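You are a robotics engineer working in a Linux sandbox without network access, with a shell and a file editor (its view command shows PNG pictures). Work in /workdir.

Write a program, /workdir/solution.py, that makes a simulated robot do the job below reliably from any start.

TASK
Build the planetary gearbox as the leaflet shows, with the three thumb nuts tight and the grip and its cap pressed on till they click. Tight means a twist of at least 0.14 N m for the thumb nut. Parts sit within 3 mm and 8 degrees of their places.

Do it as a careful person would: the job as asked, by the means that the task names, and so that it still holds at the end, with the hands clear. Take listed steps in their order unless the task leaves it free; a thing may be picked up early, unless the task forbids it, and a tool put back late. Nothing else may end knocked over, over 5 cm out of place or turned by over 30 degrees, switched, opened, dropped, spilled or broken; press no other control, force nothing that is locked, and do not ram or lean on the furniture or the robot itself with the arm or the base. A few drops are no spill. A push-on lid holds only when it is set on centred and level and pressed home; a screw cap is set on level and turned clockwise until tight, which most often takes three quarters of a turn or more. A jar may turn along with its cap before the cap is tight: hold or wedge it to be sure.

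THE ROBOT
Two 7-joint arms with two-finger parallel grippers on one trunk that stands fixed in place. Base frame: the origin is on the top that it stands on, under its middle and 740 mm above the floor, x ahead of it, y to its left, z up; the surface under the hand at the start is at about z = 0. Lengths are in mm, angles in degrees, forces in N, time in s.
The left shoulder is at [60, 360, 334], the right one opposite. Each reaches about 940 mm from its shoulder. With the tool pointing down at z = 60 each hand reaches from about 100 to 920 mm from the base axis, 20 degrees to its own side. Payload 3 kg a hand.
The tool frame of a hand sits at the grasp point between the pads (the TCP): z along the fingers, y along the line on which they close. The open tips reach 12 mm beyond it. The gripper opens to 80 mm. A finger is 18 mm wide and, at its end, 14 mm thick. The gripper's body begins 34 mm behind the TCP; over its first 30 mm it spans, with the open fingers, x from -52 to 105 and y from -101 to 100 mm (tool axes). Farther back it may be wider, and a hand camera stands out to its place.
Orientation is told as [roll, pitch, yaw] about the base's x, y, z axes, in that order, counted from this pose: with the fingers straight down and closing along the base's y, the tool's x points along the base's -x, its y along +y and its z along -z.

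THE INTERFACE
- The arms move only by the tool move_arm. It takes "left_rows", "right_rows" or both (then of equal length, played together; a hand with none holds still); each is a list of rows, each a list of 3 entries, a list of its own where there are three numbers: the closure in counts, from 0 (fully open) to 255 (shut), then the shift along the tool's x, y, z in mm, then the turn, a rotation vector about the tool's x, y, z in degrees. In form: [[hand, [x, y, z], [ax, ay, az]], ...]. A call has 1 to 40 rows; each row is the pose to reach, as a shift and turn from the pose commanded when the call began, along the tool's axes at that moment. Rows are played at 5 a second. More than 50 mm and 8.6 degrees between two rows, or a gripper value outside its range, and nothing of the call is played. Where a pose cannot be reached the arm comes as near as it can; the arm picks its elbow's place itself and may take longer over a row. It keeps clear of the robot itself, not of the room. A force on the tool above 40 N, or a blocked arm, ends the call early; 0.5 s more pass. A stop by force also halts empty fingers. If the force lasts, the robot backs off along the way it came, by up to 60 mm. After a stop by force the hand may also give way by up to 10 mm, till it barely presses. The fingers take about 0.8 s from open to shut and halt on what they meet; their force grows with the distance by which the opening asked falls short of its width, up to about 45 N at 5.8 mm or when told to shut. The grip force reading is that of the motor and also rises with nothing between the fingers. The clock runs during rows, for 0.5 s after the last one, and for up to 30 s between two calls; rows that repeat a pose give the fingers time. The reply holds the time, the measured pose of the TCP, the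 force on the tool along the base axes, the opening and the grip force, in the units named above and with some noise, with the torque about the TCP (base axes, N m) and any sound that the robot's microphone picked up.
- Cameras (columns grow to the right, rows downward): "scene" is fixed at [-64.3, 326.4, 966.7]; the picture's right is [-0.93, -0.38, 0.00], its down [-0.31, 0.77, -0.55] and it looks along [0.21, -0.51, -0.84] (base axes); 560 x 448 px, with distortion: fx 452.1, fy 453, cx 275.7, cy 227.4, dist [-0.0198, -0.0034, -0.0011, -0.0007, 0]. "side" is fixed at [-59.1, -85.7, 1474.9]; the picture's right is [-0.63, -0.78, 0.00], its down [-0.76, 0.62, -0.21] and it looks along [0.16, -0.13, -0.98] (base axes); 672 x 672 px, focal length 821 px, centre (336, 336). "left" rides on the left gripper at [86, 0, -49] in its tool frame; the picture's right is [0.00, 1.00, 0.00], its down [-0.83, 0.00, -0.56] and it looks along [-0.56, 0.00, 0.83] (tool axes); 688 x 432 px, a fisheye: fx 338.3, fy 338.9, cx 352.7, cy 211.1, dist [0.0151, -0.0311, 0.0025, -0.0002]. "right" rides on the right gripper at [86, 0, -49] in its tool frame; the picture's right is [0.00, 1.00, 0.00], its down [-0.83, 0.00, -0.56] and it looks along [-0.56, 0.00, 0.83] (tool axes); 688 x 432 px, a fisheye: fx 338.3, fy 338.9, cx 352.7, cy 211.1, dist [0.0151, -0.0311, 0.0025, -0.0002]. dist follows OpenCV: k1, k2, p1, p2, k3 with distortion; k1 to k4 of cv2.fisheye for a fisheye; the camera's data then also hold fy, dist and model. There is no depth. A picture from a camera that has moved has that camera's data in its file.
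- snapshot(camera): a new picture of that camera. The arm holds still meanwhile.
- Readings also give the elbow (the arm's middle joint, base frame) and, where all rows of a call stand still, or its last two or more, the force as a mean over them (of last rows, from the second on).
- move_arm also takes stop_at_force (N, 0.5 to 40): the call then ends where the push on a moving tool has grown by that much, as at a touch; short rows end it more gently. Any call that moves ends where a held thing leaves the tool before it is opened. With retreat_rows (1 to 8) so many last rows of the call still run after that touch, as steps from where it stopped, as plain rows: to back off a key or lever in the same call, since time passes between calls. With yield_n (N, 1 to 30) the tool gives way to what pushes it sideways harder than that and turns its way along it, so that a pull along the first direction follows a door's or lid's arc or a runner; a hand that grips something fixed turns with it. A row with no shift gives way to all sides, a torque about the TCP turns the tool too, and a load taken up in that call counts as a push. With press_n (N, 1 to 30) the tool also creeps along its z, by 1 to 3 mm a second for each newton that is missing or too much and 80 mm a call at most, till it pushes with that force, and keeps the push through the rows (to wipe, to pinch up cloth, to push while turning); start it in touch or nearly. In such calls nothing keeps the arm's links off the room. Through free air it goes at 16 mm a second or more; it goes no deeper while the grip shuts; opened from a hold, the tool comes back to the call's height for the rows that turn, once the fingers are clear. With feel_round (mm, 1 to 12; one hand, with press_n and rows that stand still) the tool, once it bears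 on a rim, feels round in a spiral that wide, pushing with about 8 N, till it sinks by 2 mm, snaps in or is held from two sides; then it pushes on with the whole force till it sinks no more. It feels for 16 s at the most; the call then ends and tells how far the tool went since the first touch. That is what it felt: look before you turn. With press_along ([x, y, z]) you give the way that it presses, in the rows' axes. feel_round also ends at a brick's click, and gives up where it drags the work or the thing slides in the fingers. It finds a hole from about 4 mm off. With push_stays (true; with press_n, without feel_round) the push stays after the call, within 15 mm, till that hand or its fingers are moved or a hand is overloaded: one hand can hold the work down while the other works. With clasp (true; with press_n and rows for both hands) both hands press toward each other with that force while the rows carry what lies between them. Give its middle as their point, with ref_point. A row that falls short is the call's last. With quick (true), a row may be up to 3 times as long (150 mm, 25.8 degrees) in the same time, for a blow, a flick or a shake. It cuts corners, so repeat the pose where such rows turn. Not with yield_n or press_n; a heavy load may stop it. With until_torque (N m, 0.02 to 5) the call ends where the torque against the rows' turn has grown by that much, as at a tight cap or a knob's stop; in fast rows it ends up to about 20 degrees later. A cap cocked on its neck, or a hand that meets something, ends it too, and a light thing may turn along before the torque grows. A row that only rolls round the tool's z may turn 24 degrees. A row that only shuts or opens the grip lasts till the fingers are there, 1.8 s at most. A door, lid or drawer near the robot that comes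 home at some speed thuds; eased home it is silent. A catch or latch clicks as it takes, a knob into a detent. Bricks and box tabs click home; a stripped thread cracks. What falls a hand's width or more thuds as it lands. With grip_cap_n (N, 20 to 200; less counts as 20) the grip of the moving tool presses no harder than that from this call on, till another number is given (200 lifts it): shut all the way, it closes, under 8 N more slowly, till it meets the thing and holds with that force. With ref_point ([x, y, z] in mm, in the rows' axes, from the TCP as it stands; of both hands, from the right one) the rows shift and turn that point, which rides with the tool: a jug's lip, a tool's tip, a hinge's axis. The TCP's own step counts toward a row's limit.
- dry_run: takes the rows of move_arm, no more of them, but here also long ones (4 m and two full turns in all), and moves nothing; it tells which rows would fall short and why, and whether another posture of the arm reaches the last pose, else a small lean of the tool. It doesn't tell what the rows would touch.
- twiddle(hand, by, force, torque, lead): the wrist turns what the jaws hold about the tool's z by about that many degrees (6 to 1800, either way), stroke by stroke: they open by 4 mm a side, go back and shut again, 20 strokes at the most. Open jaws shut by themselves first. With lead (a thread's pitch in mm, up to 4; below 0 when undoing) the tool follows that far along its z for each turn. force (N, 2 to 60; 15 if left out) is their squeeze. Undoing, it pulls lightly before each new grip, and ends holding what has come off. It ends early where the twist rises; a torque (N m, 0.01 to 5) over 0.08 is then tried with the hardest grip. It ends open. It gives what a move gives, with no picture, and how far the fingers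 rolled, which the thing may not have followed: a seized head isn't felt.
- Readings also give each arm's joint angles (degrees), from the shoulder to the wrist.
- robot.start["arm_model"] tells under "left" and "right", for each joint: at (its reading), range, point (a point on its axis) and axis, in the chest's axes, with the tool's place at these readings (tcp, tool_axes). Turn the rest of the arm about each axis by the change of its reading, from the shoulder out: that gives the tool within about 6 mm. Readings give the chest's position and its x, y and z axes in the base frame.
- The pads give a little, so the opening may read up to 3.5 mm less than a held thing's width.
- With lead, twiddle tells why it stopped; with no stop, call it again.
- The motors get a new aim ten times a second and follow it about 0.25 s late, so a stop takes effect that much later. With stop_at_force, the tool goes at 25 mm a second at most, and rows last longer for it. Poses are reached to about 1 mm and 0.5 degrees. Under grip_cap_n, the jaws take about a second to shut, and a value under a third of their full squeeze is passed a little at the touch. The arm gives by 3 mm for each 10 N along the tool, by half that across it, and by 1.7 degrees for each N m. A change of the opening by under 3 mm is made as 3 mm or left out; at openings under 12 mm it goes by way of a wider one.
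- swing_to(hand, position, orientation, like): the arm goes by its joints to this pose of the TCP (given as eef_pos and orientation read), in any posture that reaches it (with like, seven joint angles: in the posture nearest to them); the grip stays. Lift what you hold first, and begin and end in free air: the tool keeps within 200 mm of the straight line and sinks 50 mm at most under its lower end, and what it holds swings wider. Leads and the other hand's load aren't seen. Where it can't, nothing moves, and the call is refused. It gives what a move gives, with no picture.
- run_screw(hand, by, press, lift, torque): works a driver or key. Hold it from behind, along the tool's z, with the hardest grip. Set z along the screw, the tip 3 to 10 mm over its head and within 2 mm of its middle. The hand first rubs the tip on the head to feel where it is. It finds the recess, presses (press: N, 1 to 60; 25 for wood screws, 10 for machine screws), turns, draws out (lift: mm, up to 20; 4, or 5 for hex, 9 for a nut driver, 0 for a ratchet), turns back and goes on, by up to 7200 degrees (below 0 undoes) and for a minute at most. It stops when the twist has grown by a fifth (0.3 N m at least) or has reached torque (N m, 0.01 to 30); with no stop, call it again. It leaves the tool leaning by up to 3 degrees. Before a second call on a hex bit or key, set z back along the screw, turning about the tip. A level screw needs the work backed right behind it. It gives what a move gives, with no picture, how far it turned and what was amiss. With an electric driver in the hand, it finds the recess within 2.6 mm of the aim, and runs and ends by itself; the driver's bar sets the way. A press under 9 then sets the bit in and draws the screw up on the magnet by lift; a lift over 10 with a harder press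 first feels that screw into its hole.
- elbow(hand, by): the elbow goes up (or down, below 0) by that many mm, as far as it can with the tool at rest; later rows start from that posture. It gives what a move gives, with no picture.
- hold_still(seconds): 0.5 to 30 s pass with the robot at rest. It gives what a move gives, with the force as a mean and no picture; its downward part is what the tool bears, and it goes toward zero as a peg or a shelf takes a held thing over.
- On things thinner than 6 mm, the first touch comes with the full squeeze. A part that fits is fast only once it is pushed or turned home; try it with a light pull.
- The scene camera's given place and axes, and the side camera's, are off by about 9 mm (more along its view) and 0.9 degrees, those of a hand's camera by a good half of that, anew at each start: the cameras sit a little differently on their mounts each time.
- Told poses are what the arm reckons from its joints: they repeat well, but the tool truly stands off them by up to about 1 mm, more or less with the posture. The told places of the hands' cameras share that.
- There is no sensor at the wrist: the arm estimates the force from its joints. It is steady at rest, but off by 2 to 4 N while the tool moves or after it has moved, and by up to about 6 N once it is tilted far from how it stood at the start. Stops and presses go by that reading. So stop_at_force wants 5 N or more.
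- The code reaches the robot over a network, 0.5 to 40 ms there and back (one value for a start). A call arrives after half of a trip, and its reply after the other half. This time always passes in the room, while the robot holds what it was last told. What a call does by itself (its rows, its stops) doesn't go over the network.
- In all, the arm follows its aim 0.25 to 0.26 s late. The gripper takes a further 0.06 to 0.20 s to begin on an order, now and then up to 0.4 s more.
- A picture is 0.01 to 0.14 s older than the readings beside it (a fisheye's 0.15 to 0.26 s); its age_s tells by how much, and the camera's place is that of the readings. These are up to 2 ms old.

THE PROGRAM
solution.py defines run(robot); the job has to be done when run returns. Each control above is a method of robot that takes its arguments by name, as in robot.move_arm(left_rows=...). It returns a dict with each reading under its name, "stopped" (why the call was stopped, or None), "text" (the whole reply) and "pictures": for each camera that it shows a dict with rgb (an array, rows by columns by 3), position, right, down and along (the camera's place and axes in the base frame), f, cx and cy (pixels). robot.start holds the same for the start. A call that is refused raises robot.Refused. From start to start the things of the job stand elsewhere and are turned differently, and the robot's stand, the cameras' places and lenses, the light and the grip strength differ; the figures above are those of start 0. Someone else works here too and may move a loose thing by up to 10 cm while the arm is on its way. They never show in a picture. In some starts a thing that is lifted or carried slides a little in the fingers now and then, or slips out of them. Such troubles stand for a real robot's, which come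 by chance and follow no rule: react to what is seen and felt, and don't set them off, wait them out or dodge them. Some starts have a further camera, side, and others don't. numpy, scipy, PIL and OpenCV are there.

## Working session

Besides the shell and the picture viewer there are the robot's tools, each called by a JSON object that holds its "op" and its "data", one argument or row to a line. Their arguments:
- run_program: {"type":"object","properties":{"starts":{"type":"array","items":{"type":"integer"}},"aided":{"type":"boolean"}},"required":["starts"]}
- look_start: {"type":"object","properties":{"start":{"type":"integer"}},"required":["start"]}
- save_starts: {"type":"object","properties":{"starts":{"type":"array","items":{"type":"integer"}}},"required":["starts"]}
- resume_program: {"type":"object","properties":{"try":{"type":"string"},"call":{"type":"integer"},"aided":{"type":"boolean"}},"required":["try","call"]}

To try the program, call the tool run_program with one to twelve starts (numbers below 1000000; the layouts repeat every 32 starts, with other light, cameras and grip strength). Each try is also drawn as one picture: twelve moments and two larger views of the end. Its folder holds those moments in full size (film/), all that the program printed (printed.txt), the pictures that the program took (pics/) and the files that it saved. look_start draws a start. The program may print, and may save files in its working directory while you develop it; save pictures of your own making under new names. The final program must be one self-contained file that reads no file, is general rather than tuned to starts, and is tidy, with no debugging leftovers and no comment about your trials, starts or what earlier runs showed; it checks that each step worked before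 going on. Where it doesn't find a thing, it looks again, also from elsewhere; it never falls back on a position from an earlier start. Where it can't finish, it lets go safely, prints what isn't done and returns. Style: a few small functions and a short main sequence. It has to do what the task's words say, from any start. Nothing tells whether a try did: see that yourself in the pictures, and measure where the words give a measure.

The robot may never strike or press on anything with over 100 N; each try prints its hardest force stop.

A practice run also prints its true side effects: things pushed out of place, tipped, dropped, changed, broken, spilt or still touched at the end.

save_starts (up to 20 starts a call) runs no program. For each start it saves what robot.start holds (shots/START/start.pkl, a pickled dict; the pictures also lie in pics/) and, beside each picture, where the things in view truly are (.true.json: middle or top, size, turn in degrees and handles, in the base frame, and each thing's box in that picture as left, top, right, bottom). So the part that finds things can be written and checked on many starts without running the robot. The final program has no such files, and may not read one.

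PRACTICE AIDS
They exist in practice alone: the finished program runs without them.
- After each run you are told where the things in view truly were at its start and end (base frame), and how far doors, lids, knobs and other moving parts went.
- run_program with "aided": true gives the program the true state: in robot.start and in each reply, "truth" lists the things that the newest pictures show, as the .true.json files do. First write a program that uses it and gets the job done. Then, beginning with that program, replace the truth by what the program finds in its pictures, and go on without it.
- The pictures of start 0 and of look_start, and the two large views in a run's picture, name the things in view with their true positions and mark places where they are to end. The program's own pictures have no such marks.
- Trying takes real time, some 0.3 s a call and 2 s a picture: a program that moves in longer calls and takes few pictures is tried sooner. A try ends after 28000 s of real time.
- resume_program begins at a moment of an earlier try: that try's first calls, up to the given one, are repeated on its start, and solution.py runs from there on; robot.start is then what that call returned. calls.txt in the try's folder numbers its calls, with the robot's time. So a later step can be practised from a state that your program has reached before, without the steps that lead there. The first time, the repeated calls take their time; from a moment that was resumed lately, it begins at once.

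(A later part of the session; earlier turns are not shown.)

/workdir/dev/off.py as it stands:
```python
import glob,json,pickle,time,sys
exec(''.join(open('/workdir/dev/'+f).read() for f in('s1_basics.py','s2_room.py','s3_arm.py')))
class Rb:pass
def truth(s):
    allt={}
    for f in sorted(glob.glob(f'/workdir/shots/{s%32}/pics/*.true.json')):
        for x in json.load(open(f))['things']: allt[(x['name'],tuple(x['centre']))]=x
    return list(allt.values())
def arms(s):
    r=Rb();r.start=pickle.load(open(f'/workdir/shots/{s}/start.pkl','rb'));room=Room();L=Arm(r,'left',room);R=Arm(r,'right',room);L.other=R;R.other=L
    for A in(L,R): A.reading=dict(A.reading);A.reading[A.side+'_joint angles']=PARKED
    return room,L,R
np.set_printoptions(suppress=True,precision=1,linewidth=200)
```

```bash
cd /workdir/dev; cat s4_sight.py s5_bench.py
```

```text
# ---------------------------------------------------------------- pictures

def ramp(values, none, full):
    return np.clip((values - none) / (full - none), 0, 1)


HUES = {  # how much a pixel looks like each colour, from its redness, blueness and brightness against the wood's
    "teal": lambda red, blue, light: ramp(red, -0.25, -0.75),
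    "red": lambda red, blue, light: ramp(red, 0.1, 0.5) * ramp(blue + 0.4 * red, -0.05, 0.1),
    "pink": lambda red, blue, light: ramp(red, -0.14, 0.16) * ramp(blue, 0.1, 0.2),
    "yellow": lambda red, blue, light: ramp(blue, -0.1, -0.45) * ramp(red + 0.25 * blue, 0.2, 0.1),
    "orange": lambda red, blue, light: ramp(red, 0.1, 0.35) * ramp(blue + 0.4 * red, 0.15, 0.0),
    "white": lambda red, blue, light: ramp(blue, 0.06, 0.2) * ramp(abs(red + 0.14), 0.25, 0.15) * ramp(light, 0.4, 0.55),
    "steel": lambda red, blue, light: ramp(light, 0.35, 0.75) * ramp(blue, 0.05, 0.15),
    "black": lambda red, blue, light: ramp(light - np.clip(blue, 0, 0.25), 0.55, 0.3) * ramp(abs(red + 0.05), 0.4, 0.3),
}


def pick(image, pixels):
    """An image's values at these places (column, row); zero outside it."""
    places = pixels.reshape(-1, pixels.shape[-2], 2).astype(np.float32)
    return cv2.remap(image, places, None, cv2.INTER_LINEAR).reshape(pixels.shape[:-1] + image.shape[2:])


def hand_solids(opening):
    """The fingers and the gripper's body, as its camera sees them."""
    half = opening / 2
    knee = block((-11, 11), (half + 11, half + 27), [-27])
    finger = [block((-10, 10), (half - 1, half + 15), (-11, 11)),
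              np.vstack([block((-10, 10), (half + 2, half + 15), [-9]), knee]),
              np.vstack([knee, block((-13, 13), (half + 5, half + 30), [-38])])]
    body = [block((-20, 20), (y, y + 25), (-60, -34)) for y in range(-100, 100, 25)]
    return finger + [solid * [1, -1, 1] for solid in finger] + body


class View:
    """A picture from a hand camera, with the tool's pose and the camera's mount."""

    def __init__(self, picture, tool, mount, opening):
        self.tool, self.mount = tool, mount
        self.focus = np.array([picture["f"], picture["fy"]])
        self.centre = np.array([picture["cx"], picture["cy"]])
        self.lens = np.r_[picture["dist"][::-1], 1]
        self.rgb = cv2.GaussianBlur(picture["rgb"].astype(np.float32), (0, 0), 0.7) + 4
        green = self.rgb[..., 1]
        red, blue = np.log(self.rgb[..., 0] / green), np.log(self.rgb[..., 2] / green)
        wood = ndimage.binary_erosion((abs(red - 0.24) < 0.16) & (abs(blue + 0.42) < 0.25) & (green > 50), iterations=3)
        if wood.sum() < 500:
            raise Trouble("the picture does not show the table")
        self.tones = red - np.median(red[wood]), blue - np.median(blue[wood]), green / np.median(green[wood])
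        self.hues = {}
        rows, columns = np.indices(green.shape)
        in_lens = np.hypot(columns - self.centre[0], rows - self.centre[1]) < 1.02 * self.focus[0]
        self.clear = (in_lens * (1 - self.cover(hand_solids(opening), tool))).astype(np.float32)

    def hue(self, name):
        if name not in self.hues:
            self.hues[name] = HUES[name](*self.tones).astype(np.float32) * self.clear
        return self.hues[name]

    def without(self, parts):
        """The same view, less what these parts fill."""
        view = copy.copy(self)
        view.hues = {}
        for part in parts:
            view.clear = view.clear * (1 - cv2.dilate(self.cover(part.kind.solids, part.pose), np.ones((5, 5))))
        return view

    def project(self, points, nudge=np.eye(4)):
        local = carry(np.linalg.inv(self.tool @ self.mount @ nudge), points)
        aside = length(local[..., :2]) + 1e-9
        angle = np.minimum(np.arctan2(aside, local[..., 2]), 1.5)
        return local[..., :2] * (angle * np.polyval(self.lens, angle ** 2) / aside)[..., None] * self.focus + self.centre

    def cover(self, solids, pose):
        """The pixels that these convex solids fill."""
        image = np.zeros(self.rgb.shape[:2], np.uint8)
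        for solid in solids:
            corners = np.round(16 * self.project(carry(pose, solid))).astype(np.int32)
            cv2.fillConvexPoly(image, cv2.convexHull(corners), 1, shift=4)
        return image


def contrast(inside, margin):
    """A filter that takes the mean round a shape from the mean in it."""
    band = cv2.dilate(inside, cv2.getStructuringElement(cv2.MORPH_ELLIPSE, (2 * margin + 1,) * 2)) - inside
    return (inside / max(inside.sum(), 1) - band / max(band.sum(), 1)).astype(np.float32)


def spots(view, kind, grid):
    """Places on a grid over the table where the picture may show such a part, the likeliest first."""
    step = length(grid[1, 0] - grid[0, 0])
    plan = pick(view.hue(kind.hue), view.project(grid + (kind.rest + kind.waist) * UP))
    size = int(kind.radius / step) + 6
    inside = np.zeros((2 * size + 1,) * 2, np.uint8)
    cv2.circle(inside, (size, size), round(kind.blob[1] / step), 1, -1)
    if kind.blob[0]:
        cv2.circle(inside, (size, size), int(kind.blob[0] / step), 0, -1)
    score = cv2.filter2D(plan, -1, contrast(inside, 4), borderType=cv2.BORDER_CONSTANT)
    peaks = (score == ndimage.maximum_filter(score, int(kind.radius / step) + 3)) & (score > 0.12)
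    return grid[peaks][np.argsort(-score[peaks])] + kind.rest * UP


def align(view, kind, pose, reach):
    """Slides the model by up to that many mm, and turns it, till it covers its colour best: (contrast, pose)."""
    middle = carry(pose, kind.waist * UP)
    rates = (view.project(middle + np.eye(3)[:2]) - view.project(middle)).T
    pad = int(reach * length(rates).max()) + 2
    image = cv2.copyMakeBorder(view.hue(kind.hue) + 0.3 * (1 - view.clear), *[pad] * 4, cv2.BORDER_CONSTANT, value=0.3)
    best = (-1, pose)
    for yaw in np.linspace(0, kind.period, kind.trials, endpoint=False):
        turned = pose @ frame(rotvec=yaw * UP)
        template = contrast(view.cover(kind.solids, turned), 3)
        x, y, width, height = cv2.boundingRect((template != 0).astype(np.uint8))
        if width:
            scores = cv2.matchTemplate(image[y:y + height + 2 * pad, x:x + width + 2 * pad],
                                       template[y:y + height, x:x + width], cv2.TM_CCORR)
            _, score, _, place = cv2.minMaxLoc(scores)
            shift = np.linalg.lstsq(rates, np.subtract(place, pad), rcond=0.05)[0]
            best = max(best, (score, frame([*shift, 0]) @ turned), key=lambda found: found[0])
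    return best


def outline(view, solids, pose):
    """Points on the silhouette of convex solids, in their own frame, and the way out of it in the picture."""
    points, normals = [], []
    for solid in solids:
        corners = view.project(carry(pose, solid))
        order = cv2.convexHull(corners.astype(np.float32), returnPoints=False)[:, 0]
        sides = corners[np.roll(order, -1)] - corners[order]
        ends = np.r_[0, np.cumsum(length(sides))]
        side, share = np.divmod(np.interp(np.arange(0, ends[-1], 2), ends, np.arange(len(ends))), 1)
        side = side.astype(int) % len(order)
        points.append(solid[order[side]] * (1 - share[:, None]) + solid[np.roll(order, -1)[side]] * share[:, None])
        normals.append(sides[side, ::-1] * [1, -1] / length(sides[side])[:, None])
    points, normals = np.vstack(points), np.vstack(normals)
    beyond = view.project(carry(pose, points))[:, None] + normals[:, None] * [[2], [3.5]]
    outer = pick(view.cover(solids, pose).astype(np.float32), beyond).max(1) < 0.6
    return points[outer], normals[outer]


def find_edges(view, kind, pose, reach):
    """The points of the model's outline near which its colour ends, with those edges and their normals.

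    Also counts the points that are in sight and those that lie right on an edge.
    """
    points, normals = outline(view, kind.solids, pose)
    if not len(points):
        return points, normals, normals, np.zeros(2)
    pixels = view.project(carry(pose, points))
    steps = np.arange(-reach - 2, reach + 2.1, 0.5)
    probes = pixels[:, None] + steps[:, None] * normals[:, None]
    likeness, colour, clear = (pick(image, probes) for image in (view.hue(kind.hue), view.rgb, view.clear))
    clear = np.minimum(clear[:, :-8], clear[:, 8:]) > 0.9
    fall = (likeness[:, :-8] - likeness[:, 8:]) * clear
    slope = length(colour[:, 3:-5] - colour[:, 5:-3]) * ramp(fall, 0.1, 0.6) * (1 - 0.5 * (steps[4:-4] / reach) ** 2)
    best = slope.argmax(1)
    weights = (slope * (abs(np.arange(slope.shape[1]) - best[:, None]) < 3)) ** 3 + 1e-12
    offsets = weights @ steps[4:-4] / weights.sum(1)
    seen = clear[:, clear.shape[1] // 2]
    good = seen & (fall[np.arange(len(best)), best] > 0.25)
    counts = np.array([seen.sum(), (good & (abs(offsets) < 1.3)).sum()])
    return points[good], (pixels + offsets[:, None] * normals)[good], normals[good], counts


def fit(views, kind, pose, slack, reaches=(5, 3, 2), pivot=None, mount_slack=None):
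    """Moves the model till its outline lies on the pictures' edges; returns the pose and the share that does.

    The slack tells how freely it shifts and turns in the pivot's axes; with mount_slack the camera's mount gives too.
    """
    pivot = pose if pivot is None else pivot
    slack = np.r_[slack, np.zeros(6) if mount_slack is None else mount_slack]
    free, change = slack > 0, np.zeros(12)

    def moved(values):
        change[free] = values
        return pivot @ frame(change[:3], change[3:6]) @ np.linalg.inv(pivot) @ pose, frame(change[6:9], change[9:])

    def misses(values):
        trial, nudge = moved(values)
        return np.concatenate([((view.project(carry(trial, points), np.linalg.inv(nudged) @ nudge) - edges) * normals).sum(1)
                               for view, (points, edges, normals, _) in zip(views, found)] + [values / slack[free]])

    current, nudged = moved(change[free])
    for reach in reaches:
        found = [find_edges(view, kind, current, reach) for view in views]
        current, nudge = moved(least_squares(misses, change[free], loss="soft_l1", f_scale=0.5, max_nfev=8).x)
        for view in views:
            view.mount = view.mount @ np.linalg.inv(nudged) @ nudge
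        nudged = nudge
    counts = np.array([find_edges(view, kind, current, 2)[3] for view in views])
    return current, counts[:, 1] / np.maximum(counts[:, 0], 25)


def table_grid(centre, half_depth, half_width):
    x, y = np.meshgrid(np.arange(-half_depth, half_depth, 2.0), np.arange(-half_width, half_width, 2.0), indexing="ij")
    return np.stack([x + centre[0], y + centre[1], 0 * x], -1)


def locate(view, kind, guess, reach=8.0, rise=0.0):
    """The upright part near this guess, with a score from 0 to 1."""
    strength, pose = align(view, kind, guess, reach)
    if strength < 0.2:
        return Part(kind, pose, 0.0)
    pose, shares = fit([view], kind, pose, [10, 10, rise, 0, 0, 5 * (kind.trials > 1)], (4, 2))
    return Part(kind, pose, shares[0] * min(1.0, 0.35 + strength))


def find_leaflet(views):
    """The pose of the leaflet's front edge, where white paper begins over its whole width; None if it doesn't show."""
    best = (0.45, None)
    for yaw in np.arange(-10, 11):
        pose = frame((520, 0, 0), yaw * UP)
        grid = carry(pose, table_grid((0, 0), 140, 560))
        pixels = [view.project(grid) for view in views]
        white = sum(pick(view.hue("white"), at) for view, at in zip(views, pixels))
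        seen = sum(pick(view.clear, at) for view, at in zip(views, pixels))
        strips = cv2.blur(white / np.maximum(seen, 0.5), (LEAFLET_WIDTH // 2, 3))
        _, score, _, (column, row) = cv2.minMaxLoc(strips[4:] - strips[:-4])
        if score > best[0]:
            best = (score, frame(grid[row + 2, column], yaw * UP))
    return best[1]


# ---------------------------------------------------------------- the table and what lies on it

LUG_CORNERS = polar(98, np.add.outer([41, 49], [0, 90, 180, 270]).ravel(), 4)
CALIBRATION = [  # the hand's turn and lean, and its place over the base
    (0, 0, (-40, 0, 220)), (0, 0, (0, 50, 110)), (40, 22, (0, 0, 120)), (85, 0, (0, 0, 100)), (20, 0, (0, -50, 110)),
    (-40, 0, (0, 0, 100)), (-85, 22, (0, 0, 120)), (-105, 0, (-40, 0, 220)), (-145, 0, (0, 0, 100))]
OUTLOOKS = [  # for the right hand, mirrored for the left: the eye, what it looks at, the yaw
    ((350, -230, 420), (350, -230, 0), 0), ((190, 70, 380), (140, 90, 0), 15), ((280, -540, 400), (220, -540, 0), -45),
    ((470, -150, 330), (470, -150, 0), 30), ((430, -450, 330), (430, -450, 0), -30), ((250, -130, 280), (150, -130, 0), 60),
    ((130, -640, 330), (60, -540, 0), -80), ((330, -340, 260), (230, -340, 0), 0)]


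def turned(pose, period):
    """The poses in which a part looks just the same."""
    return [pose @ frame(rotvec=yaw * UP) for yaw in np.arange(0, 360, period)]


class Bench:
    """Knows the two arms, the base, the loose parts and the parts that are built in."""

    def __init__(self, robot):
        self.room = Room()
        self.arms = [Arm(robot, side, self.room) for side in ("right", "left")]
        self.arms[0].other, self.arms[1].other = self.arms[::-1]
        self.base = None
        self.loose, self.built, self.pegs = [], [], []

    def parts(self):
        """The loose and the built parts, placed in the base frame."""
        return self.loose + [Part(seat.kind, self.base @ seat.pose) for seat in self.built]

    # ---- obstacles

    def mind(self, but=None, building=False):
        """Tells the room what stands on the table, but for one part; when building, the base's plate doesn't count."""
        drums = [(*place, 26, 6) for place in self.pegs] + [(*place, 7, 21) for place in self.pegs]
        for part in self.parts():
            drums += [(*carry(part.pose, (x, y, 0))[:2], radius, part.pose[2, 3] + height)
                      for x, y, radius, height in part.kind.drums]
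        drums += [(*post[:2], 4, 60) for post in carry(self.base, POSTS)]
        if not building:
            drums += [(*self.base[:2, 3], 86, 15)] + [(*lug[:2], 13, 7) for lug in carry(self.base, polar(94, [45, 135, 225, 315]))]
        drums = np.array(drums)
        if but is not None:
            drums = drums[length(drums[:, :2] - but.place) > max(4, length(np.array(but.kind.drums)[:, :2]).max() + 4)]
        self.room.drums = drums

    def lies_free(self, kind, place):
        """Whether a part could lie here: on the table, off the base, the leaflet and the robot."""
        feet = np.vstack([MAST_FOOT] + [arm.foot for arm in self.arms])
        return (-70 < place[0] < 680 and abs(place[1] - self.base[1, 3]) < 650 and length(place - self.base[:2, 3]) > 88
                and self.room.leaflet_gaps(np.r_[place, 0]) > 0 and drum_gaps(np.r_[place, 0, 0], feet) > 0)

    # ---- looking

    def notice(self, view, centre, reach, kinds=COUNTS):
        """Notes the loose parts that a picture shows round a place, and returns them."""
        grid, noticed = table_grid(centre, *reach), []
        for kind in kinds:
            places = [place for place in spots(view, kind, grid) if self.lies_free(kind, place[:2])]
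            for place in places[:COUNTS[kind] + 4]:
                part = locate(view, kind, frame(place))
                if part.score > 0.62 and not any(overlap(part, other) for other in noticed + self.loose if other.kind is not kind):
                    part.distance = length(view.tool[:3, 3] - place)
                    noticed.append(part)
        for part in noticed:
            same = [other for other in self.loose if other.kind is part.kind and length(other.place - part.place) < 18]
            if all(part.distance < other.distance + 60 or part.distance < 200 for other in same):
                self.loose = [other for other in self.loose if other not in same] + [part]
        return [part for part in noticed if part in self.loose]

    def missing(self):
        return [kind for kind, count in COUNTS.items() if sum(part.kind is kind for part in self.loose + self.built) < count]

    def outlook(self, arm, number):
        """A picture of the table from high up, or None where the arm can't take it."""
        eye, target, yaw = OUTLOOKS[number]
        side = np.array([1, 1 if arm.side == "right" else -1, 1])
        eye, target = eye * side, target * side
        eye[1] = min(eye[1], self.room.wall - 230)
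        arm.other.park()
        try:
            arm.go_above([viewing_pose(eye, target, side[1] * yaw + turn) for turn in (0, 15, -15)])
            return arm.look()
        except Trouble:
            return None

    def find_base(self):
        for number in (0, 3, 1, 5):
            for arm in self.arms:
                view = self.outlook(arm, number)
                places = spots(view, PLATE, table_grid((340, 0), 220, 420)) if view else []
                for base in (locate(view, PLATE, frame(place), 25, 10) for place in places[:3]):
                    if base.score > 0.6:
                        self.base = frame([*base.place, 0])
                        self.room.wall = base.place[1] + 850
                        return self.mind()
        raise Trouble("the base is not to be seen")

    def calibrate(self, arm):
        """Finds how the camera sits on the hand, and the base as this arm reckons, from pictures all round the base."""
        arm.other.park()
        heading, views = bearing_of(self.base[:3, 3] - arm.shoulder), []
        for turn, lean, offset in CALIBRATION:
            goals = [frame(self.base[:3, 3], (heading + turn + more) * UP) @ frame(rotvec=(0, lean, 0)) @ tool_pose(offset)
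                     for more in (0, -12, 12)]
            if arm.options(goals):
                arm.go_above(goals)
                views.append(arm.look())
        pose, _ = fit(views, PLATE, self.base, [20, 20, 3, 0, 0, 0], (40, 20, 10, 5), mount_slack=[8, 8, 8, 1, 1, 1])
        pose = max(turned(pose, 1), key=lambda base: sum(
            pick(view.hue("steel"), view.project(carry(base, POSTS + 57 * UP))).sum()
            + pick(view.hue("black"), view.project(carry(base, LUG_CORNERS))).sum() for view in views))
        pose, shares = fit(views, BASE, pose, [20, 20, 3, 0, 0, 3], (6, 3, 2), mount_slack=[8, 8, 8, 1, 1, 1])
        if len(views) < 5 or np.median(shares) < 0.7:
            raise Trouble(f"the {arm.side} camera's pictures of the base don't agree")
        arm.mount = views[0].mount
        arm.base = self.base = pose
        self.mind()

    def survey(self):
        """Finds the base, the leaflet and the parts."""
        for arm in self.arms:
            arm.shift((-30, 0, 70))
            arm.park()
        self.find_base()
        views = []
        for arm in self.arms:
            self.calibrate(arm)
            views += [view for view in (self.outlook(arm, number) for number in (1, 0, 2)) if view]
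        leaflet = find_leaflet(views)
        if leaflet is not None:
            self.room.leaflet, self.room.leaflet_reach = leaflet, LEAFLET_WIDTH / 2 + 15
        for view in views:
            self.notice(view, (300, self.base[1, 3]), (380, 660))
        self.search(range(3, len(OUTLOOKS)))
        self.pegs = [part.place for part in self.loose if part.kind is BEARING]

    def search(self, numbers):
        """Looks from these outlooks till no part is missing."""
        for arm in self.arms:
            for number in numbers:
                view = self.outlook(arm, number) if self.missing() else None
                if view:
                    self.notice(view, (300, self.base[1, 3]), (380, 660), self.missing())


def overlap(part, other):
    """Whether a part would lie within a thing of the same look: a nut in the sun gear, a cap in a bearing's shadow."""
    gap = length(part.place - other.place)
    return (part.kind, other.kind) in ((NUT, SUN), (CAP, BEARING), (BEARING, GRIP)) and gap < 30
```

```bash
cd /workdir/dev; cat s6_work.py devlib.py e10.py mk.sh
```

```text
# ---------------------------------------------------------------- picking up

def bulk(kind, held):
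    """Balls round a held part, in the tool's frame."""
    balls = [(x, y, z, radius) for x, y, radius, height in kind.drums for z in (radius * 0.6, max(height - radius, radius * 0.6))]
    return np.c_[carry(held, np.array(balls)[:, :3]), np.array(balls)[:, 3]]


def best_grasp(bench, parts, choices):
    """The handiest of these (arm, hold, cost) for one of the parts, as (arm, part, hold, posture above it); None if none is."""
    found = []
    for part in parts:
        bench.mind(but=part)
        for arm, hold, cost in choices:
            goals = [pose @ hold for pose in turned(part.pose, part.kind.period)]
            found += [(cost + strain + 0.5 * arm.is_parked, arm, part, hold, posture)
                      for strain, _, posture in arm.options(goals, part.kind.width + 12, LIFT)[:1]]
    bench.mind()
    return min(found, key=lambda option: option[0])[1:] if found else None


def plan_grasp(bench, parts, seat):
    """A grasp that also suits the seat, or else any grasp, even a leaning one; and whether it suits the seat."""
    kind = seat.kind
    bench.mind(building=True)
    choices = [(arm, hold, cost) for arm in bench.arms for hold in kind.holds for cost, _, _ in
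               arm.options([pose @ hold for pose in turned(arm.base @ seat.release, kind.period)], kind.width + 8, seat.lift)[:1]]
    grasp = best_grasp(bench, parts, choices)
    if grasp:
        return grasp, True
    choices = [(arm, frame(abs(lean) / 15 * UP) @ hold @ frame(rotvec=(0, lean, 0)), abs(lean) / 10)
               for arm in bench.arms for hold in kind.holds for lean in (0, -10, 10, 20, 30)]
    grasp = best_grasp(bench, parts, choices)
    if grasp:
        return grasp, False
    raise Trouble(f"no hand can take the {kind.name}")


def approach(bench, seat):
    """Brings a hand over a loose part for this seat and looks at it from there."""
    kind = seat.kind
    for _ in range(6):
        parts = [part for part in bench.loose if part.kind is kind]
        if not parts:
            bench.search(range(len(OUTLOOKS)))
            continue
        (arm, part, hold, posture), direct = plan_grasp(bench, parts, seat)
        arm.other.park()
        arm.grip(kind.width + 12)
        arm.swing(posture)
        view = arm.look()
        bench.loose.remove(part)
        for seen in bench.notice(view, part.place, (150, 150)):
            if seen.kind is kind and length(seen.place - part.place) < 10:
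                return arm, seen, hold, view, direct
    raise Trouble(f"the {kind.name} is not to be found")


def nearest_hold(arm, part, hold):
    """The pose for this hold that needs the least turn of the hand."""
    if part.kind.trials == 1:
        return frame(part.pose[:3, 3], bearing_of(-arm.aim[:3, 0]) * UP) @ hold
    return min((pose @ hold for pose in turned(part.pose, part.kind.period)), key=lambda goal: length(goal[:3, 0] - arm.aim[:3, 0]))


def pick_up(bench, seat):
    """Takes a part for this seat; returns the arm and the part's pose in the tool's frame."""
    kind = seat.kind
    arm, part, hold, view, direct = approach(bench, seat)
    goal = nearest_hold(arm, part, hold)
    arm.line(frame((kind.height + 16 - hold[2, 3]) * UP) @ goal)
    if arm.line(goal, 4, stop_at_force=10):
        raise Trouble(f"the fingers met something beside the {kind.name}")
    pose, shares = fit([view, arm.look()], kind, part.pose, [5, 5, 1, 0, 0, 5 * (kind.trials > 1)])
    if shares[1] < 0.4:
        raise Trouble(f"the {kind.name} is not between the fingers")
    arm.grip(0)
    gripped = arm.look()
    pose, shares = fit([gripped], kind, pose, [1, 1, 0, 0, 0, 5 * (kind.trials > 1)])
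    held = np.linalg.inv(gripped.tool) @ pose
    bench.loose.remove(part)
    if arm.shift(LIFT * UP):
        raise Trouble(arm.reading["stopped"])
    arm.load = bulk(kind, held)
    return arm, held, direct


def put_down(bench, arm, kind, held):
    """Stands the held part on a free patch of the table that is easy to get at."""
    load, arm.load = arm.load, np.zeros((0, 4))
    places = table_grid((320, 0), 140, 260)[::10, ::10].reshape(-1, 3)
    places = np.c_[places, np.full(len(places), kind.radius)]
    room = np.minimum.reduce([drum_gaps(places, bench.room.drums * [1, 1, 1, 9]), bench.room.leaflet_gaps(places[:, :3]) - kind.radius - 30,
                              ball_gaps(places, np.array([[*other.shoulder[:2], 0, 260] for other in bench.arms]))])
    poses = [pose for place in places[np.argsort(-room)[:4], :3] for pose in turned(frame(place), max(kind.period, 30))]
    options = arm.options([pose @ np.linalg.inv(held) for pose in poses], kind.width + 8, LIFT)
    arm.load = load
    if not options:
        raise Trouble(f"there is no room to put the {kind.name} down")
    pose = poses[options[0][1]]
    arm.swing(options[0][2])
    arm.line(frame(10 * UP) @ pose @ np.linalg.inv(held))
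    arm.shift(-12 * UP, 1, stop_at_force=6)
    arm.load = np.zeros((0, 4))
    arm.grip(kind.width + 12)
    arm.shift(LIFT * UP)
    bench.loose.append(Part(kind, pose))
    bench.mind()


# ---------------------------------------------------------------- building in

NUDGES = [(0, 0, 0)] + [(*polar(radius, angle)[:2], (-1) ** k) for radius in (1.5, 3) for k, angle in enumerate((0, 180, 60, 240, 120, 300))]


def carry_over(bench, arm, seat, held):
    """Carries the held part high over its seat; returns the pose to which it is to be lowered."""
    kind, load, arm.load = seat.kind, arm.load, np.zeros((0, 4))
    bench.mind(building=True)
    poses = turned(arm.base @ seat.release, kind.period)
    options = arm.options([pose @ np.linalg.inv(held) for pose in poses], kind.width + 8, seat.lift)
    arm.load = load
    bench.mind()
    if not options:
        raise Trouble(f"the {arm.side} hand can't bring the {kind.name} to its place")
    arm.swing(options[0][2])
    return poses[options[0][1]]


def take_aim(bench, arm, kind, held, pose):
    """Sees how the part now sits in the fingers and where the base is; returns the hold and the pose, corrected."""
    view = arm.look()
    alike = [part for part in bench.parts() if part.kind.hue == kind.hue]
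    seen, shares = fit([view.without(alike)], kind, view.tool @ held, [0, 0, 5, 0, 0, 0], (20, 10, 4), pivot=view.tool)
    seen, shares = fit([view.without(alike)], kind, seen, [0, 0, 5, 0, 0, 3 * (kind.trials > 1)], (3, 2))
    base, share = fit([view.without(bench.parts() + [Part(kind, seen)])], BASE, arm.base, [2, 2, 0, 0, 0, 0])
    shift = base[:3, 3] - arm.base[:3, 3]
    return np.linalg.inv(view.tool) @ seen, frame(shift * (share[0] > 0.6 and length(shift) < 1.5)) @ pose


def lower(arm, seat, held, pose):
    """Lowers the held part into its seat; where it is held up, tries again a little to the side."""
    beyond = 0 if seat.kind is BEARING else 2.5
    arm.line(frame((seat.entry + 5 - pose[2, 3]) * UP) @ pose @ np.linalg.inv(held))
    for x, y, turn in NUDGES:
        goal = pose @ frame((x, y, 0), np.degrees(1.5 * turn / seat.kind.radius) * UP) @ np.linalg.inv(held)
        if x or y:
            arm.shift(3 * UP)
            arm.line(frame((arm.aim[2, 3] - goal[2, 3]) * UP) @ goal)
        if arm.aim[2, 3] < goal[2, 3] + 4 or not arm.line(frame(3 * UP) @ goal, 3, stop_at_force=12):
            arm.line(frame(-beyond * UP) @ goal, 1, stop_at_force=8)
        if arm.pose[2, 3] < goal[2, 3] + 2.5:
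            return
    raise Trouble(f"the {seat.kind.name} does not go into its place")


def tighten(arm, seat, pose):
    for _ in range(6):
        arm.reading = arm.robot.twiddle(hand=arm.side, by=1800, lead=1.25, torque=0.22)
        arm.aim = arm.pose
        arm.closure = int(255 * (1 - arm.opening / 80))
        if arm.reading["stopped"]:
            return
        arm.line(tool_pose(pose[:3, 3] + (19 - seat.short) * UP, bearing_of(-arm.aim[:3, 0])))
    raise Trouble("a thumb nut does not get tight")


def press_home(arm, seat):
    arm.play([[arm.closure, [0, 0, 0], [0, 0, 0]]] * 8, press_n=30)
    arm.aim = arm.pose
    for step in (1, 3):
        if "snap" in arm.reading.get("heard", ""):
            return
        arm.shift(-15 * UP, step)
    if "snap" not in arm.reading.get("heard", ""):
        raise Trouble(f"the {seat.kind.name} does not click")


def let_go(bench, arm, seat, pose):
    kind = seat.kind
    arm.load = np.zeros((0, 4))
    if kind is not NUT:
        arm.grip(kind.width + 8)
    arm.shift((seat.lift + seat.short) * UP)
    view = arm.look()
    alike = [part for part in bench.parts() if part.kind.hue == kind.hue]
    fit([view.without(alike)], kind, frame(-seat.short * UP) @ pose, [0, 0, 5, 0, 0, 5 * (kind.trials > 1)], (8, 4, 2))
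    bench.built.append(seat)
    bench.mind()


import pickle, time, contextlib
np.set_printoptions(suppress=True,precision=2,linewidth=250)
LOG=[];OUT=open('out.txt','w',buffering=1);STATE={}
def say(*a): print(*a,file=OUT)
def six(T): return np.r_[T[:3,3],Rotation.from_matrix(T[:3,:3]).as_rotvec(degrees=True)]
def save(): pickle.dump(LOG,open('log.pkl','wb'))
def show(arm,tag=''):
    g=lambda n:arm.reading[arm.side+'_'+n]
    ex={k:v for k,v in arm.reading.items() if not k.startswith(('left','right','chest')) and k not in('text','pictures','clock','truth','arm_model') and not k.startswith(('stopped ','stops so')) and v}
    say(f'#{STATE.get("n")} {arm.side[0]} {tag} t{arm.reading["clock"]}',g('eef_pos'),g('orientation'),'F',g('wrist_force'),'Mz',g('moment')[2],'w',g('grip_width'),str(ex).replace("; the commanded pose now lies on the row's line, as far along as the tool got",'').replace('the force on the tool changed by as much as was asked','FORCE')[:330] if ex else '')
class Spy:
    def __init__(s,robot): s._r=robot; STATE['n']=0; STATE['start']=robot.start
    def __getattr__(s,name):
        f=getattr(s._r,name)
        if name in('start','Refused'): return f
        def call(**k):
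            STATE['n']+=1; r=f(**k)
            if name=='snapshot': STATE['pic']=r['pictures'][k['camera']];STATE['truth']=r.get('truth')
            elif name!='dry_run':
                opts={a:b for a,b in k.items() if not a.endswith('rows') and a not in('like','position','orientation','hand','seconds')}
                side=k.get('hand') or ('left' if 'left_rows' in k else 'right')
                if r.get('heard') or r.get('stopped') or name!='hold_still' and (opts or name not in('swing_to',)):
                    a=type('A',(),dict(side=side,reading=r));show(a,name[:5]+' '+' '.join(f'{x}={y}' for x,y in opts.items()))
                    if 0: say('      TEXT',[l for l in r['text'].split('\n') if not l.startswith(('left','right','chest','clock'))])
            return r
        return call
_look=Arm.look
def look(s):
    import inspect
    try: return _look(s)
    finally: LOG.append(dict(tag=inspect.stack()[1].function,n=STATE['n'],cam=s.side,pic=STATE['pic'],mount=s.mount,base=s.base,truth=STATE.get('truth'),read={k:v for k,v in s.reading.items() if k not in('pictures','text')}));say(f'#{STATE["n"]} picture {len(LOG)-1} {LOG[-1]["tag"]}')
Arm.look=look
_fit=fit
def fit(views,kind,pose,slack,*a,**k):
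    import inspect
    p,q=_fit(views,kind,pose,slack,*a,**k);who=[f.function for f in inspect.stack()[1:3]]
    if who[1] not in('notice','<genexpr>'):
        say('   fit',who[0],kind.name,'at',p[:3,3],'yaw %.1f'%bearing_of(p[:3,0]),'tilt',np.degrees(p[:2,2]),'moved',p[:3,3]-pose[:3,3],'in tool',carry(np.linalg.inv(views[-1].tool),p[:3,3]),'share',q)
        if LOG: LOG[-1].setdefault('fits',[]).append((kind.name,p))
    return p,q
def report(bench):
    for a in bench.arms: say(a.side,'mount',six(np.linalg.inv(MOUNT)@a.mount),'base',six(a.base))
    say('leaflet',six(bench.room.leaflet))
    for p in bench.loose: say(p.kind.name,p.pose[:3,3],'%.2f %.0f'%(p.score,p.distance))
KINDS={k.name:k for k in COUNTS}
def checkpoint(bench,tag,**extra):
    P=lambda ps:[(p.kind.name,p.pose,p.score,p.distance) for p in ps]
    d=dict(n=STATE['n'],start={k:v for k,v in STATE['start'].items() if k!='pictures'},base=bench.base,loose=P(bench.loose),built=len(bench.built),pegs=bench.pegs,room=dict(vars(bench.room)),extra=extra,
        arms=[{k:({a:b for a,b in v.items() if a!='pictures'} if k=='reading' else v) for k,v in vars(a).items() if k in('reading','aim','closure','load','mount','base')} for a in bench.arms])
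    pickle.dump(d,open(f'ck_{STATE["n"]}.pkl','wb')); say('CHECKPOINT',STATE['n'],tag)
def restore(robot,path):
    d=pickle.load(open(path,'rb'))
    class R:
        start=d['start']
        def __getattr__(s,n): return getattr(robot,n)
    b=Bench(Spy(R()));STATE['n']=d['n']
    P=lambda ps:[Part(KINDS[n],*r) for n,*r in ps]
    b.base,b.loose,b.built,b.pegs=d['base'],P(d['loose']),SEATS[:d['built']],d['pegs'];vars(b.room).update(d['room'])
    for a,x in zip(b.arms,d['arms']): vars(a).update(x)
    return b,d['extra']
def build(bench,seat):
    kind=seat.kind
    say('=====',kind.name,six(seat.pose)); checkpoint(bench,kind.name)
    for _ in range(3):
        arm,held,direct=pick_up(bench,seat); say('held',six(held),direct,arm.posture); LOG[-1]['held']=held
        arm.look(); LOG[-1]['tag']='lifted'
        if direct: break
        put_down(bench,arm,kind,held)
    pose=carry_over(bench,arm,seat,held)
    held,pose=take_aim(bench,arm,kind,held,pose); say('held',six(held))
    under=lambda:say('   underside',carry(np.linalg.inv(arm.base),(arm.pose@held)[:3,3]))
    lower(arm,seat,held,pose); under()
    arm.look(); LOG[-1]['tag']='lowered'
    if kind is NUT:
        tighten(arm,seat,pose); under()
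        if seat is SEATS[12]:
            arm.grip(0)
            for k in range(8): arm.play([[255,[0,0,0],[0,0,1.0]]]*3)
            arm.aim=arm.pose; arm.grip(kind.width+8)
    if kind in(GRIP,CAP):
        press_home(arm,seat); under()
        arm.reading=arm.robot.hold_still(seconds=1); show(arm,'after press')
        arm.shift(1*UP,1); arm.shift(1*UP,1); arm.aim=arm.pose
    let_go(bench,arm,seat,pose)
def run(robot):
    bench=Bench(Spy(robot))
    try:
        bench.survey(); report(bench); print('missing',[k.name for k in bench.missing()],len(bench.loose))
        for seat in SEATS: build(bench,seat)
        checkpoint(bench,'end')
        for arm in bench.arms: arm.park()
    except Trouble as e:
        print('TROUBLE at seat',len(bench.built),e); say('TROUBLE',e); checkpoint(bench,'trouble')
        for arm in bench.arms:
            if not arm.is_parked: arm.look(); say([(t['name'],t['centre'],t['tilt']) for t in STATE.get('truth') or [] if t['tilt']>5]); arm.shift(60*UP); arm.look()
    finally: save()
#!/bin/bash
cd /workdir/dev; cat s1_basics.py s2_room.py s2b_parts.py s3_arm.py s4_sight.py s5_bench.py s6_work.py "$@" > /workdir/solution.py
```

```bash
cd /workdir/dev; cat plan.py t8.py vis.py mont.py; cat t9.py
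```

```text
import sys
exec(open('/workdir/dev/off.py').read())
for f in('s2b_parts','s4_sight','s5_bench','s6_work'): exec(open(f'/workdir/dev/{f}.py').read())
NAMES={'skate bearing':BEARING,'sun gear':SUN,'planet gear':PLANET,'ring gear':RING,'three-armed bridge':BRIDGE,'thumb nut':NUT,'hand grip':GRIP,'centre cap':CAP}
LAY=pickle.load(open('/workdir/dev/layouts.pkl','rb'));LAY[23]=(340,0)
def world(s):
    r=Rb();r.start=pickle.load(open(f'/workdir/shots/{s}/start.pkl','rb'));b=Bench(r)
    b.base=frame((*LAY[s],0));b.room.wall=LAY[s][1]+850
    for A in b.arms: A.reading=dict(A.reading);A.reading[A.side+'_joint angles']=PARKED;A.base=b.base
    b.room.leaflet,b.room.leaflet_reach=frame((LAY[s][0]+190,LAY[s][1],0)),225
    for t in truth(s):
        if 'leaf' in t['name']: b.room.leaflet=frame((*t['centre'][:2],0),(t['yaw']+90)*UP)@frame((-96,0,0))
        if t['name'] in NAMES:
            k=NAMES[t['name']];p=frame((*t['centre'][:2],k.rest),t['yaw']*UP)
            if k is PLANET: p=p@frame(rotvec=15*UP)
            if k is BRIDGE: p=p@frame(rotvec=90*UP)@frame((-10.5,0,0))
            b.loose.append(Part(k,p))
    b.pegs=[p.place for p in b.loose if p.kind is BEARING];b.mind()
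    return b
if __name__=='__main__':
  for s in map(int,sys.argv[1:]) if sys.argv[1:] else range(32):
    b=world(s);out=[];t=time.time()
    for seat in SEATS:
        parts=[p for p in b.loose if p.kind is seat.kind]
        if not parts: out.append('?');b.built.append(seat);continue
        try:
            (arm,part,hold,q),direct=plan_grasp(b,parts,seat);b.mind(but=part)
            low=arm.solve((frame(-LIFT*UP)@arm.motions(q)[0,6]@arm.tool)[None],[q])[0];g=np.array(arm.clearance(low,seat.kind.width+12,PARKED))[:,0]
            c=arm.strain(low)[0];T=arm.motions(q)[0,6]@arm.tool
            out.append(f'{arm.side[0]}{c:.0f}'+('F' if abs(q[4])>90 else '')+('' if direct else f'(lean{np.degrees(np.arcsin(T[2,0])):.0f})')+(f'<{seat.kind.name[:4]} {part.place[0]:.0f},{part.place[1]:.0f} gaps {g[0]:.0f},{g[1]:.0f}>' if g[0]<2 or g[1]<10 else ''))
        except Trouble: out.append(f'[{seat.kind.name} {parts[0].place}]');part=parts[0]
        b.loose.remove(part);b.built.append(seat)
    print(s,' '.join(out),'%.0fs'%(time.time()-t),flush=True)
exec(open('/workdir/dev/plan.py').read().split("if __name__")[0])
import glob,re
KINDS={k.name:k for k in COUNTS}
def load(path):
    d=pickle.load(open(path,'rb'));r=Rb();r.start=d['start'];b=Bench(r)
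    P=lambda ps:[Part(KINDS[n],*r) for n,*r in ps]
    b.base,b.loose,b.built,b.pegs=d['base'],P(d['loose']),SEATS[:d['built']],d['pegs'];vars(b.room).update(d['room'])
    for a,x in zip(b.arms,d['arms']): vars(a).update(x)
    return b
def cks(run): return sorted(glob.glob(f'/workdir/runs/{run}/ck_*.pkl'),key=lambda f:int(re.findall(r'ck_(\d+)',f)[0]))
if __name__=='__main__':
  for s in (64,67,68,69,76,80,83,85,88):
    f=cks(f'014_start{s}');b=load(f[-1]);seat=SEATS[len(b.built)]
    print('==',s,[x.split('_')[-1] for x in f[-2:]],[l.split()[2] for l in open(f'/workdir/runs/014_start{s}/calls.txt')][-9:] if 0 else '',[l.split()[3][:4] for l in open(f'/workdir/runs/014_start{s}/calls.txt')][int(re.findall(r'ck_(\d+)',f[-2])[0]):int(re.findall(r'ck_(\d+)',f[-1])[0])])
    for a in b.arms:
        if not a.is_parked: print('  now',a.side,a.posture,a.pose[:3,3],a.opening)
    try:
        (arm,part,hold,q),direct=plan_grasp(b,[p for p in b.loose if p.kind is seat.kind],seat)
        print('  goal',arm.side,q,part.place,direct,np.array(arm.clearance([q],40,PARKED))[:,0],'from',arm.posture,'route',arm.route(q)[:-1])
    except Exception as e: print(e)
exec(open('/workdir/dev/off.py').read()); exec(open('/workdir/dev/s2b_parts.py').read()); exec(open('/workdir/dev/s4_sight.py').read())
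from mont import mont
def calmount(side):
    x=pickle.load(open(f'/workdir/dev/cal23_{side}.pkl','rb'))[0]; return MOUNT@frame(x[:3],x[3:])
def mkview(l,mount=None,bycam=False):
    s=l['cam'];c=l['pic']
    if bycam or s+'_eef_pos' not in l['read']:
        C=frame(c['position']);C[:3,:3]=Rotation.from_matrix(np.array([c['right'],c['down'],c['along']]).T).as_matrix();T=C@np.linalg.inv(MOUNT)
    else: T=tool_pose(l['read'][s+'_eef_pos'],*l['read'][s+'_orientation'][::-1])
    return View(c,T,MOUNT if mount is None else mount,l['read'].get(s+'_grip_width',80))
def bgr(v,g=.8): return (255*np.clip((v.rgb[...,::-1]-4)/255,0,1)**g).astype('u1').copy()
NAMES={'skate bearing':BEARING,'sun gear':SUN,'planet gear':PLANET,'ring gear':RING,'three-armed bridge':BRIDGE,'thumb nut':NUT,'hand grip':GRIP,'centre cap':CAP}
def draw(im,v,kind,pose,col=(0,255,0),k=1):
    pts,_=outline(v,kind.solids,pose)
    for q in v.project(carry(pose,pts)): cv2.circle(im,tuple(((q+.5)*k-.5).round().astype(int).tolist()),0,col,-1)
def closeup(v,kind,pose,size=300,text=''):
    pts,_=outline(v,kind.solids,pose);px=v.project(carry(pose,pts));px=px[(px>0).all(1)&(px<[688,432]).all(1)]
    if not len(px): px=np.array([[0,0],[688,432]])
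    c=(px.min(0)+px.max(0))/2;h=max(np.ptp(px,axis=0))/2+14;k=size/(2*h)
    M=np.array([[k,0,size/2-k*c[0]],[0,k,size/2-k*c[1]]]);im=cv2.warpAffine(bgr(v),M,(size,size),flags=cv2.INTER_CUBIC)
    for q in px: cv2.circle(im,tuple((M@[*q,1]).round().astype(int).tolist()),0,(0,255,0),-1)
    cv2.putText(im,text,(2,12),0,.42,(255,255,0));return im
import sys,cv2,numpy as np
# usage: mont.py out cols scale [rot] files...
def mont(out,cols,scale,files,rot=False,crop=None):
    ims=[]
    for f in files:
        im=cv2.imread(f) if isinstance(f,str) else f
        if crop: im=im[crop[1]:crop[3],crop[0]:crop[2]]
        if rot: im=im[::-1,::-1]
        im=cv2.resize(im,None,fx=scale,fy=scale,interpolation=cv2.INTER_CUBIC if scale>1 else cv2.INTER_AREA)
        if isinstance(f,str): cv2.putText(im,f.split('/')[-1][:-4],(4,14),0,.5,(255,255,0),1)
        ims.append(im)
    h=max(i.shape[0] for i in ims);w=max(i.shape[1] for i in ims)
    R=-(-len(ims)//cols);W=np.zeros((R*h,cols*w,3),np.uint8)
    for k,i in enumerate(ims): W[(k//cols)*h:(k//cols)*h+i.shape[0],(k%cols)*w:(k%cols)*w+i.shape[1]]=i
    cv2.imwrite(out,W)
if __name__=='__main__':
    a=sys.argv[1:];out,cols,scale=a[0],int(a[1]),float(a[2]);a=a[3:];rot=False;crop=None
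    if a[0]=='rot':rot=True;a=a[1:]
    if a[0].startswith('crop='):crop=[int(v) for v in a[0][5:].split(',')];a=a[1:]
    mont(out,cols,scale,a,rot,crop)
exec(open('/workdir/dev/off.py').read())
room,L,R=arms(23)
names=[]
for j,g in L.body.items(): names+=[f'L{j}.{k}' for k in range(len(g))]
names+=[f'H{k}' for k in range(len(HAND))]+['f']*12
for A,q in((L,[51.8,34.7,25.2,109.6,-22.4,40.3,4.8]),(L,[69.7,69.1,14.,44.4,-14.2,67.7,-9.7]),(L,[55.8,78.6,53.6,42.3,-54.5,75.6,-0.3]),(R,[53.1,51.1,28.9,80.9,-29.1,56.4,-20.]),(R,[113.1,7.1,-39.2,145.1,-123.6,-3.8,92.1]),(L,[-128.4,38.2,75.8,161.5,-73.3,52.5,-37.1])):
    B=A.balls([q],36)[0];O=A.other.balls(PARKED,80)[0];T=A.motions(q)[0,6]@A.tool
    print(A.side,q,T[:3,3],'x',T[:3,0],'z',T[:3,2])
    for n,g in(('mast',ball_gaps(B,MAST)),('mastfoot',drum_gaps(B,MAST_FOOT)),('other',ball_gaps(B,O)),('otherfoot',drum_gaps(B,A.other.foot)),('ownfoot',np.r_[[999]*9,drum_gaps(B[9:],A.foot)]),('floor',B[:,2]-B[:,3])):
        k=g.argmin();print('    ',n,'%.0f'%g[k],names[k],B[k],end=';')
    print()
```

View /workdir/runs/014_start70/film.png

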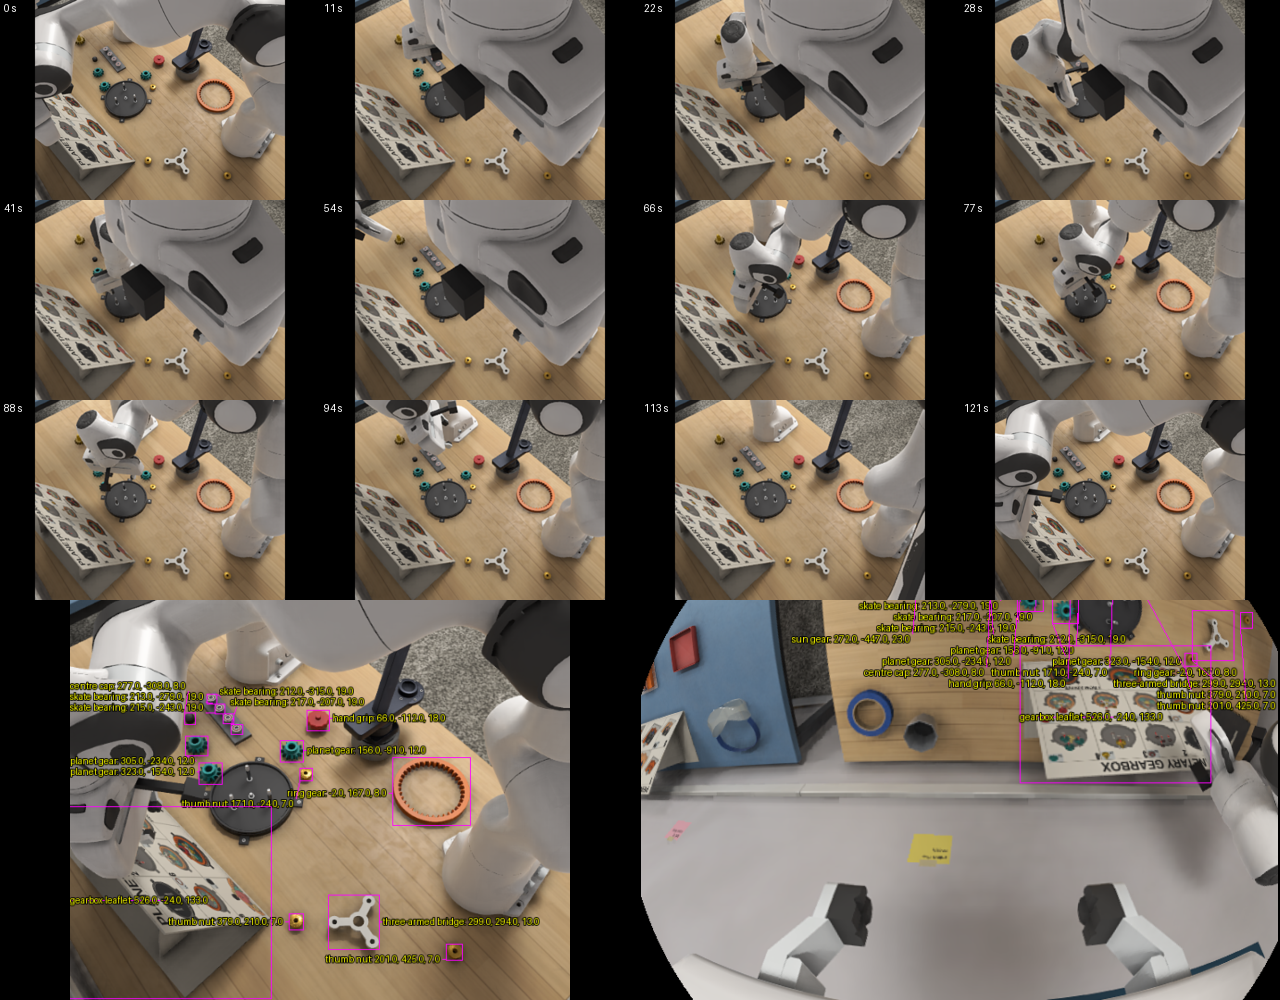

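```bash
cd /workdir/runs/014_start70; cat out.txt | cut -c1-260 | tail -45; cat calls.txt | tail -12; cat /workdir/dev/off.py
```

```text
   fit calibrate base at [290.21 -49.95  -0.79] yaw -0.0 tilt [0. 0.] moved [-0.23 -0.14  1.19] in tool [ -1.62   0.89 100.49] share [0.98 0.99 0.85 0.77 0.95 0.97 0.9  0.99 0.7 ]
#42 picture 10 outlook
#45 picture 11 outlook
#48 picture 12 outlook
#52 picture 13 calibrate
#55 picture 14 calibrate
#58 picture 15 calibrate
#61 picture 16 calibrate
#64 picture 17 calibrate
#67 picture 18 calibrate
#71 picture 19 calibrate
#74 picture 20 calibrate
   fit calibrate base plate at [290.05 -49.3   -1.89] yaw -0.0 tilt [0. 0.] moved [-0.16  0.65 -1.1 ] in tool [ -0.76  -0.58 100.99] share [0.86 0.71 0.72 0.84 0.82 0.67 0.68 0.55]
   fit calibrate base at [289.73 -49.42  -0.65] yaw -0.0 tilt [0. 0.] moved [-0.32 -0.13  1.24] in tool [-1.   -0.32 99.75] share [0.98 0.78 0.86 0.97 0.97 0.69 0.78 0.64]
#79 picture 21 outlook
#82 picture 22 outlook
#86 picture 23 outlook
right mount [-2.84 -0.9  -9.3  -0.1  -0.07 -0.2 ] base [290.21 -49.95  -0.79   0.     0.    -0.02]
left mount [-0.77 -2.65 -7.98 -0.27 -0.05  0.37] base [289.73 -49.42  -0.65   0.     0.    -0.01]
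leaflet [434.36 -27.1    0.     0.     0.     6.  ]
ring gear [ -2.87 166.59   0.  ] 0.98 368
sun gear [ 270.63 -446.75    0.  ] 0.98 332
bearing [ 214.07 -280.6    15.  ] 0.75 421
bearing [ 213.05 -314.54   15.  ] 0.76 397
grip [  64.08 -111.63    0.  ] 0.93 325
planet gear [ 303.64 -232.24    0.  ] 0.93 330
planet gear [ 321.09 -153.15    0.  ] 0.99 311
planet gear [153.89 -90.21   0.  ] 0.86 295
bearing [ 215.63 -205.31   15.  ] 0.91 294
bearing [ 215.27 -241.56   15.  ] 0.82 309
thumb nut [169.95 -23.33   0.  ] 0.83 301
cap [ 275.13 -306.64    0.  ] 1.00 361
bridge [295.76 282.73   0.  ] 0.97 350
thumb nut [377.47 209.19   0.  ] 0.91 331
thumb nut [200.55 422.96   0.  ] 0.91 354
===== bearing [ 0.   0.  14.5  0.   0.   0. ]
CHECKPOINT 86 bearing
#87 l move_  t113.0 [297.3, 570.4, 307.6] [7.9, 40.2, 49.3] F [-0.7, -0.2, -0.7] Mz 0.16 w 33.9 
#89 l swing  t117.7 [494.6, 54.9, 237.9] [-2.0, 10.9, -43.2] F [0.5, 0.1, 0.5] Mz 0.08 w 33.9 {'stopped': 'stopped (left hand): the force on the tool passed its limit at 40 N (the readings are from after the stop); the commanded pose is now the measured one'}
TROUBLE stopped (left hand): the force on the tool passed its limit at 40 N (the readings are from after the stop); the commanded pose is now the measured one
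CHECKPOINT 89 trouble
#91 picture 24 run
[]
#92 l move_  t120.4 [494.2, 54.8, 297.8] [-2.1, 10.9, -43.1] F [0.4, -1.2, -0.6] Mz 0.02 w 33.9 
#94 picture 25 run
83 98.3 s swing_to
84 100.1 s swing_to
85 101.2 s hold_still
86 101.2 s snapshot
87 113.0 s move_arm
88 116.1 s swing_to
89 117.7 s swing_to
90 118.7 s hold_still
91 118.7 s snapshot
92 120.4 s move_arm
93 121.4 s hold_still
94 121.5 s snapshot
import glob,json,pickle,time,sys
exec(''.join(open('/workdir/dev/'+f).read() for f in('s1_basics.py','s2_room.py','s3_arm.py')))
class Rb:pass
def truth(s):
    allt={}
    for f in sorted(glob.glob(f'/workdir/shots/{s%32}/pics/*.true.json')):
        for x in json.load(open(f))['things']: allt[(x['name'],tuple(x['centre']))]=x
    return list(allt.values())
def arms(s):
    r=Rb();r.start=pickle.load(open(f'/workdir/shots/{s}/start.pkl','rb'));room=Room();L=Arm(r,'left',room);R=Arm(r,'right',room);L.other=R;R.other=L
    for A in(L,R): A.reading=dict(A.reading);A.reading[A.side+'_joint angles']=PARKED
    return room,L,R
np.set_printoptions(suppress=True,precision=1,linewidth=200)
```

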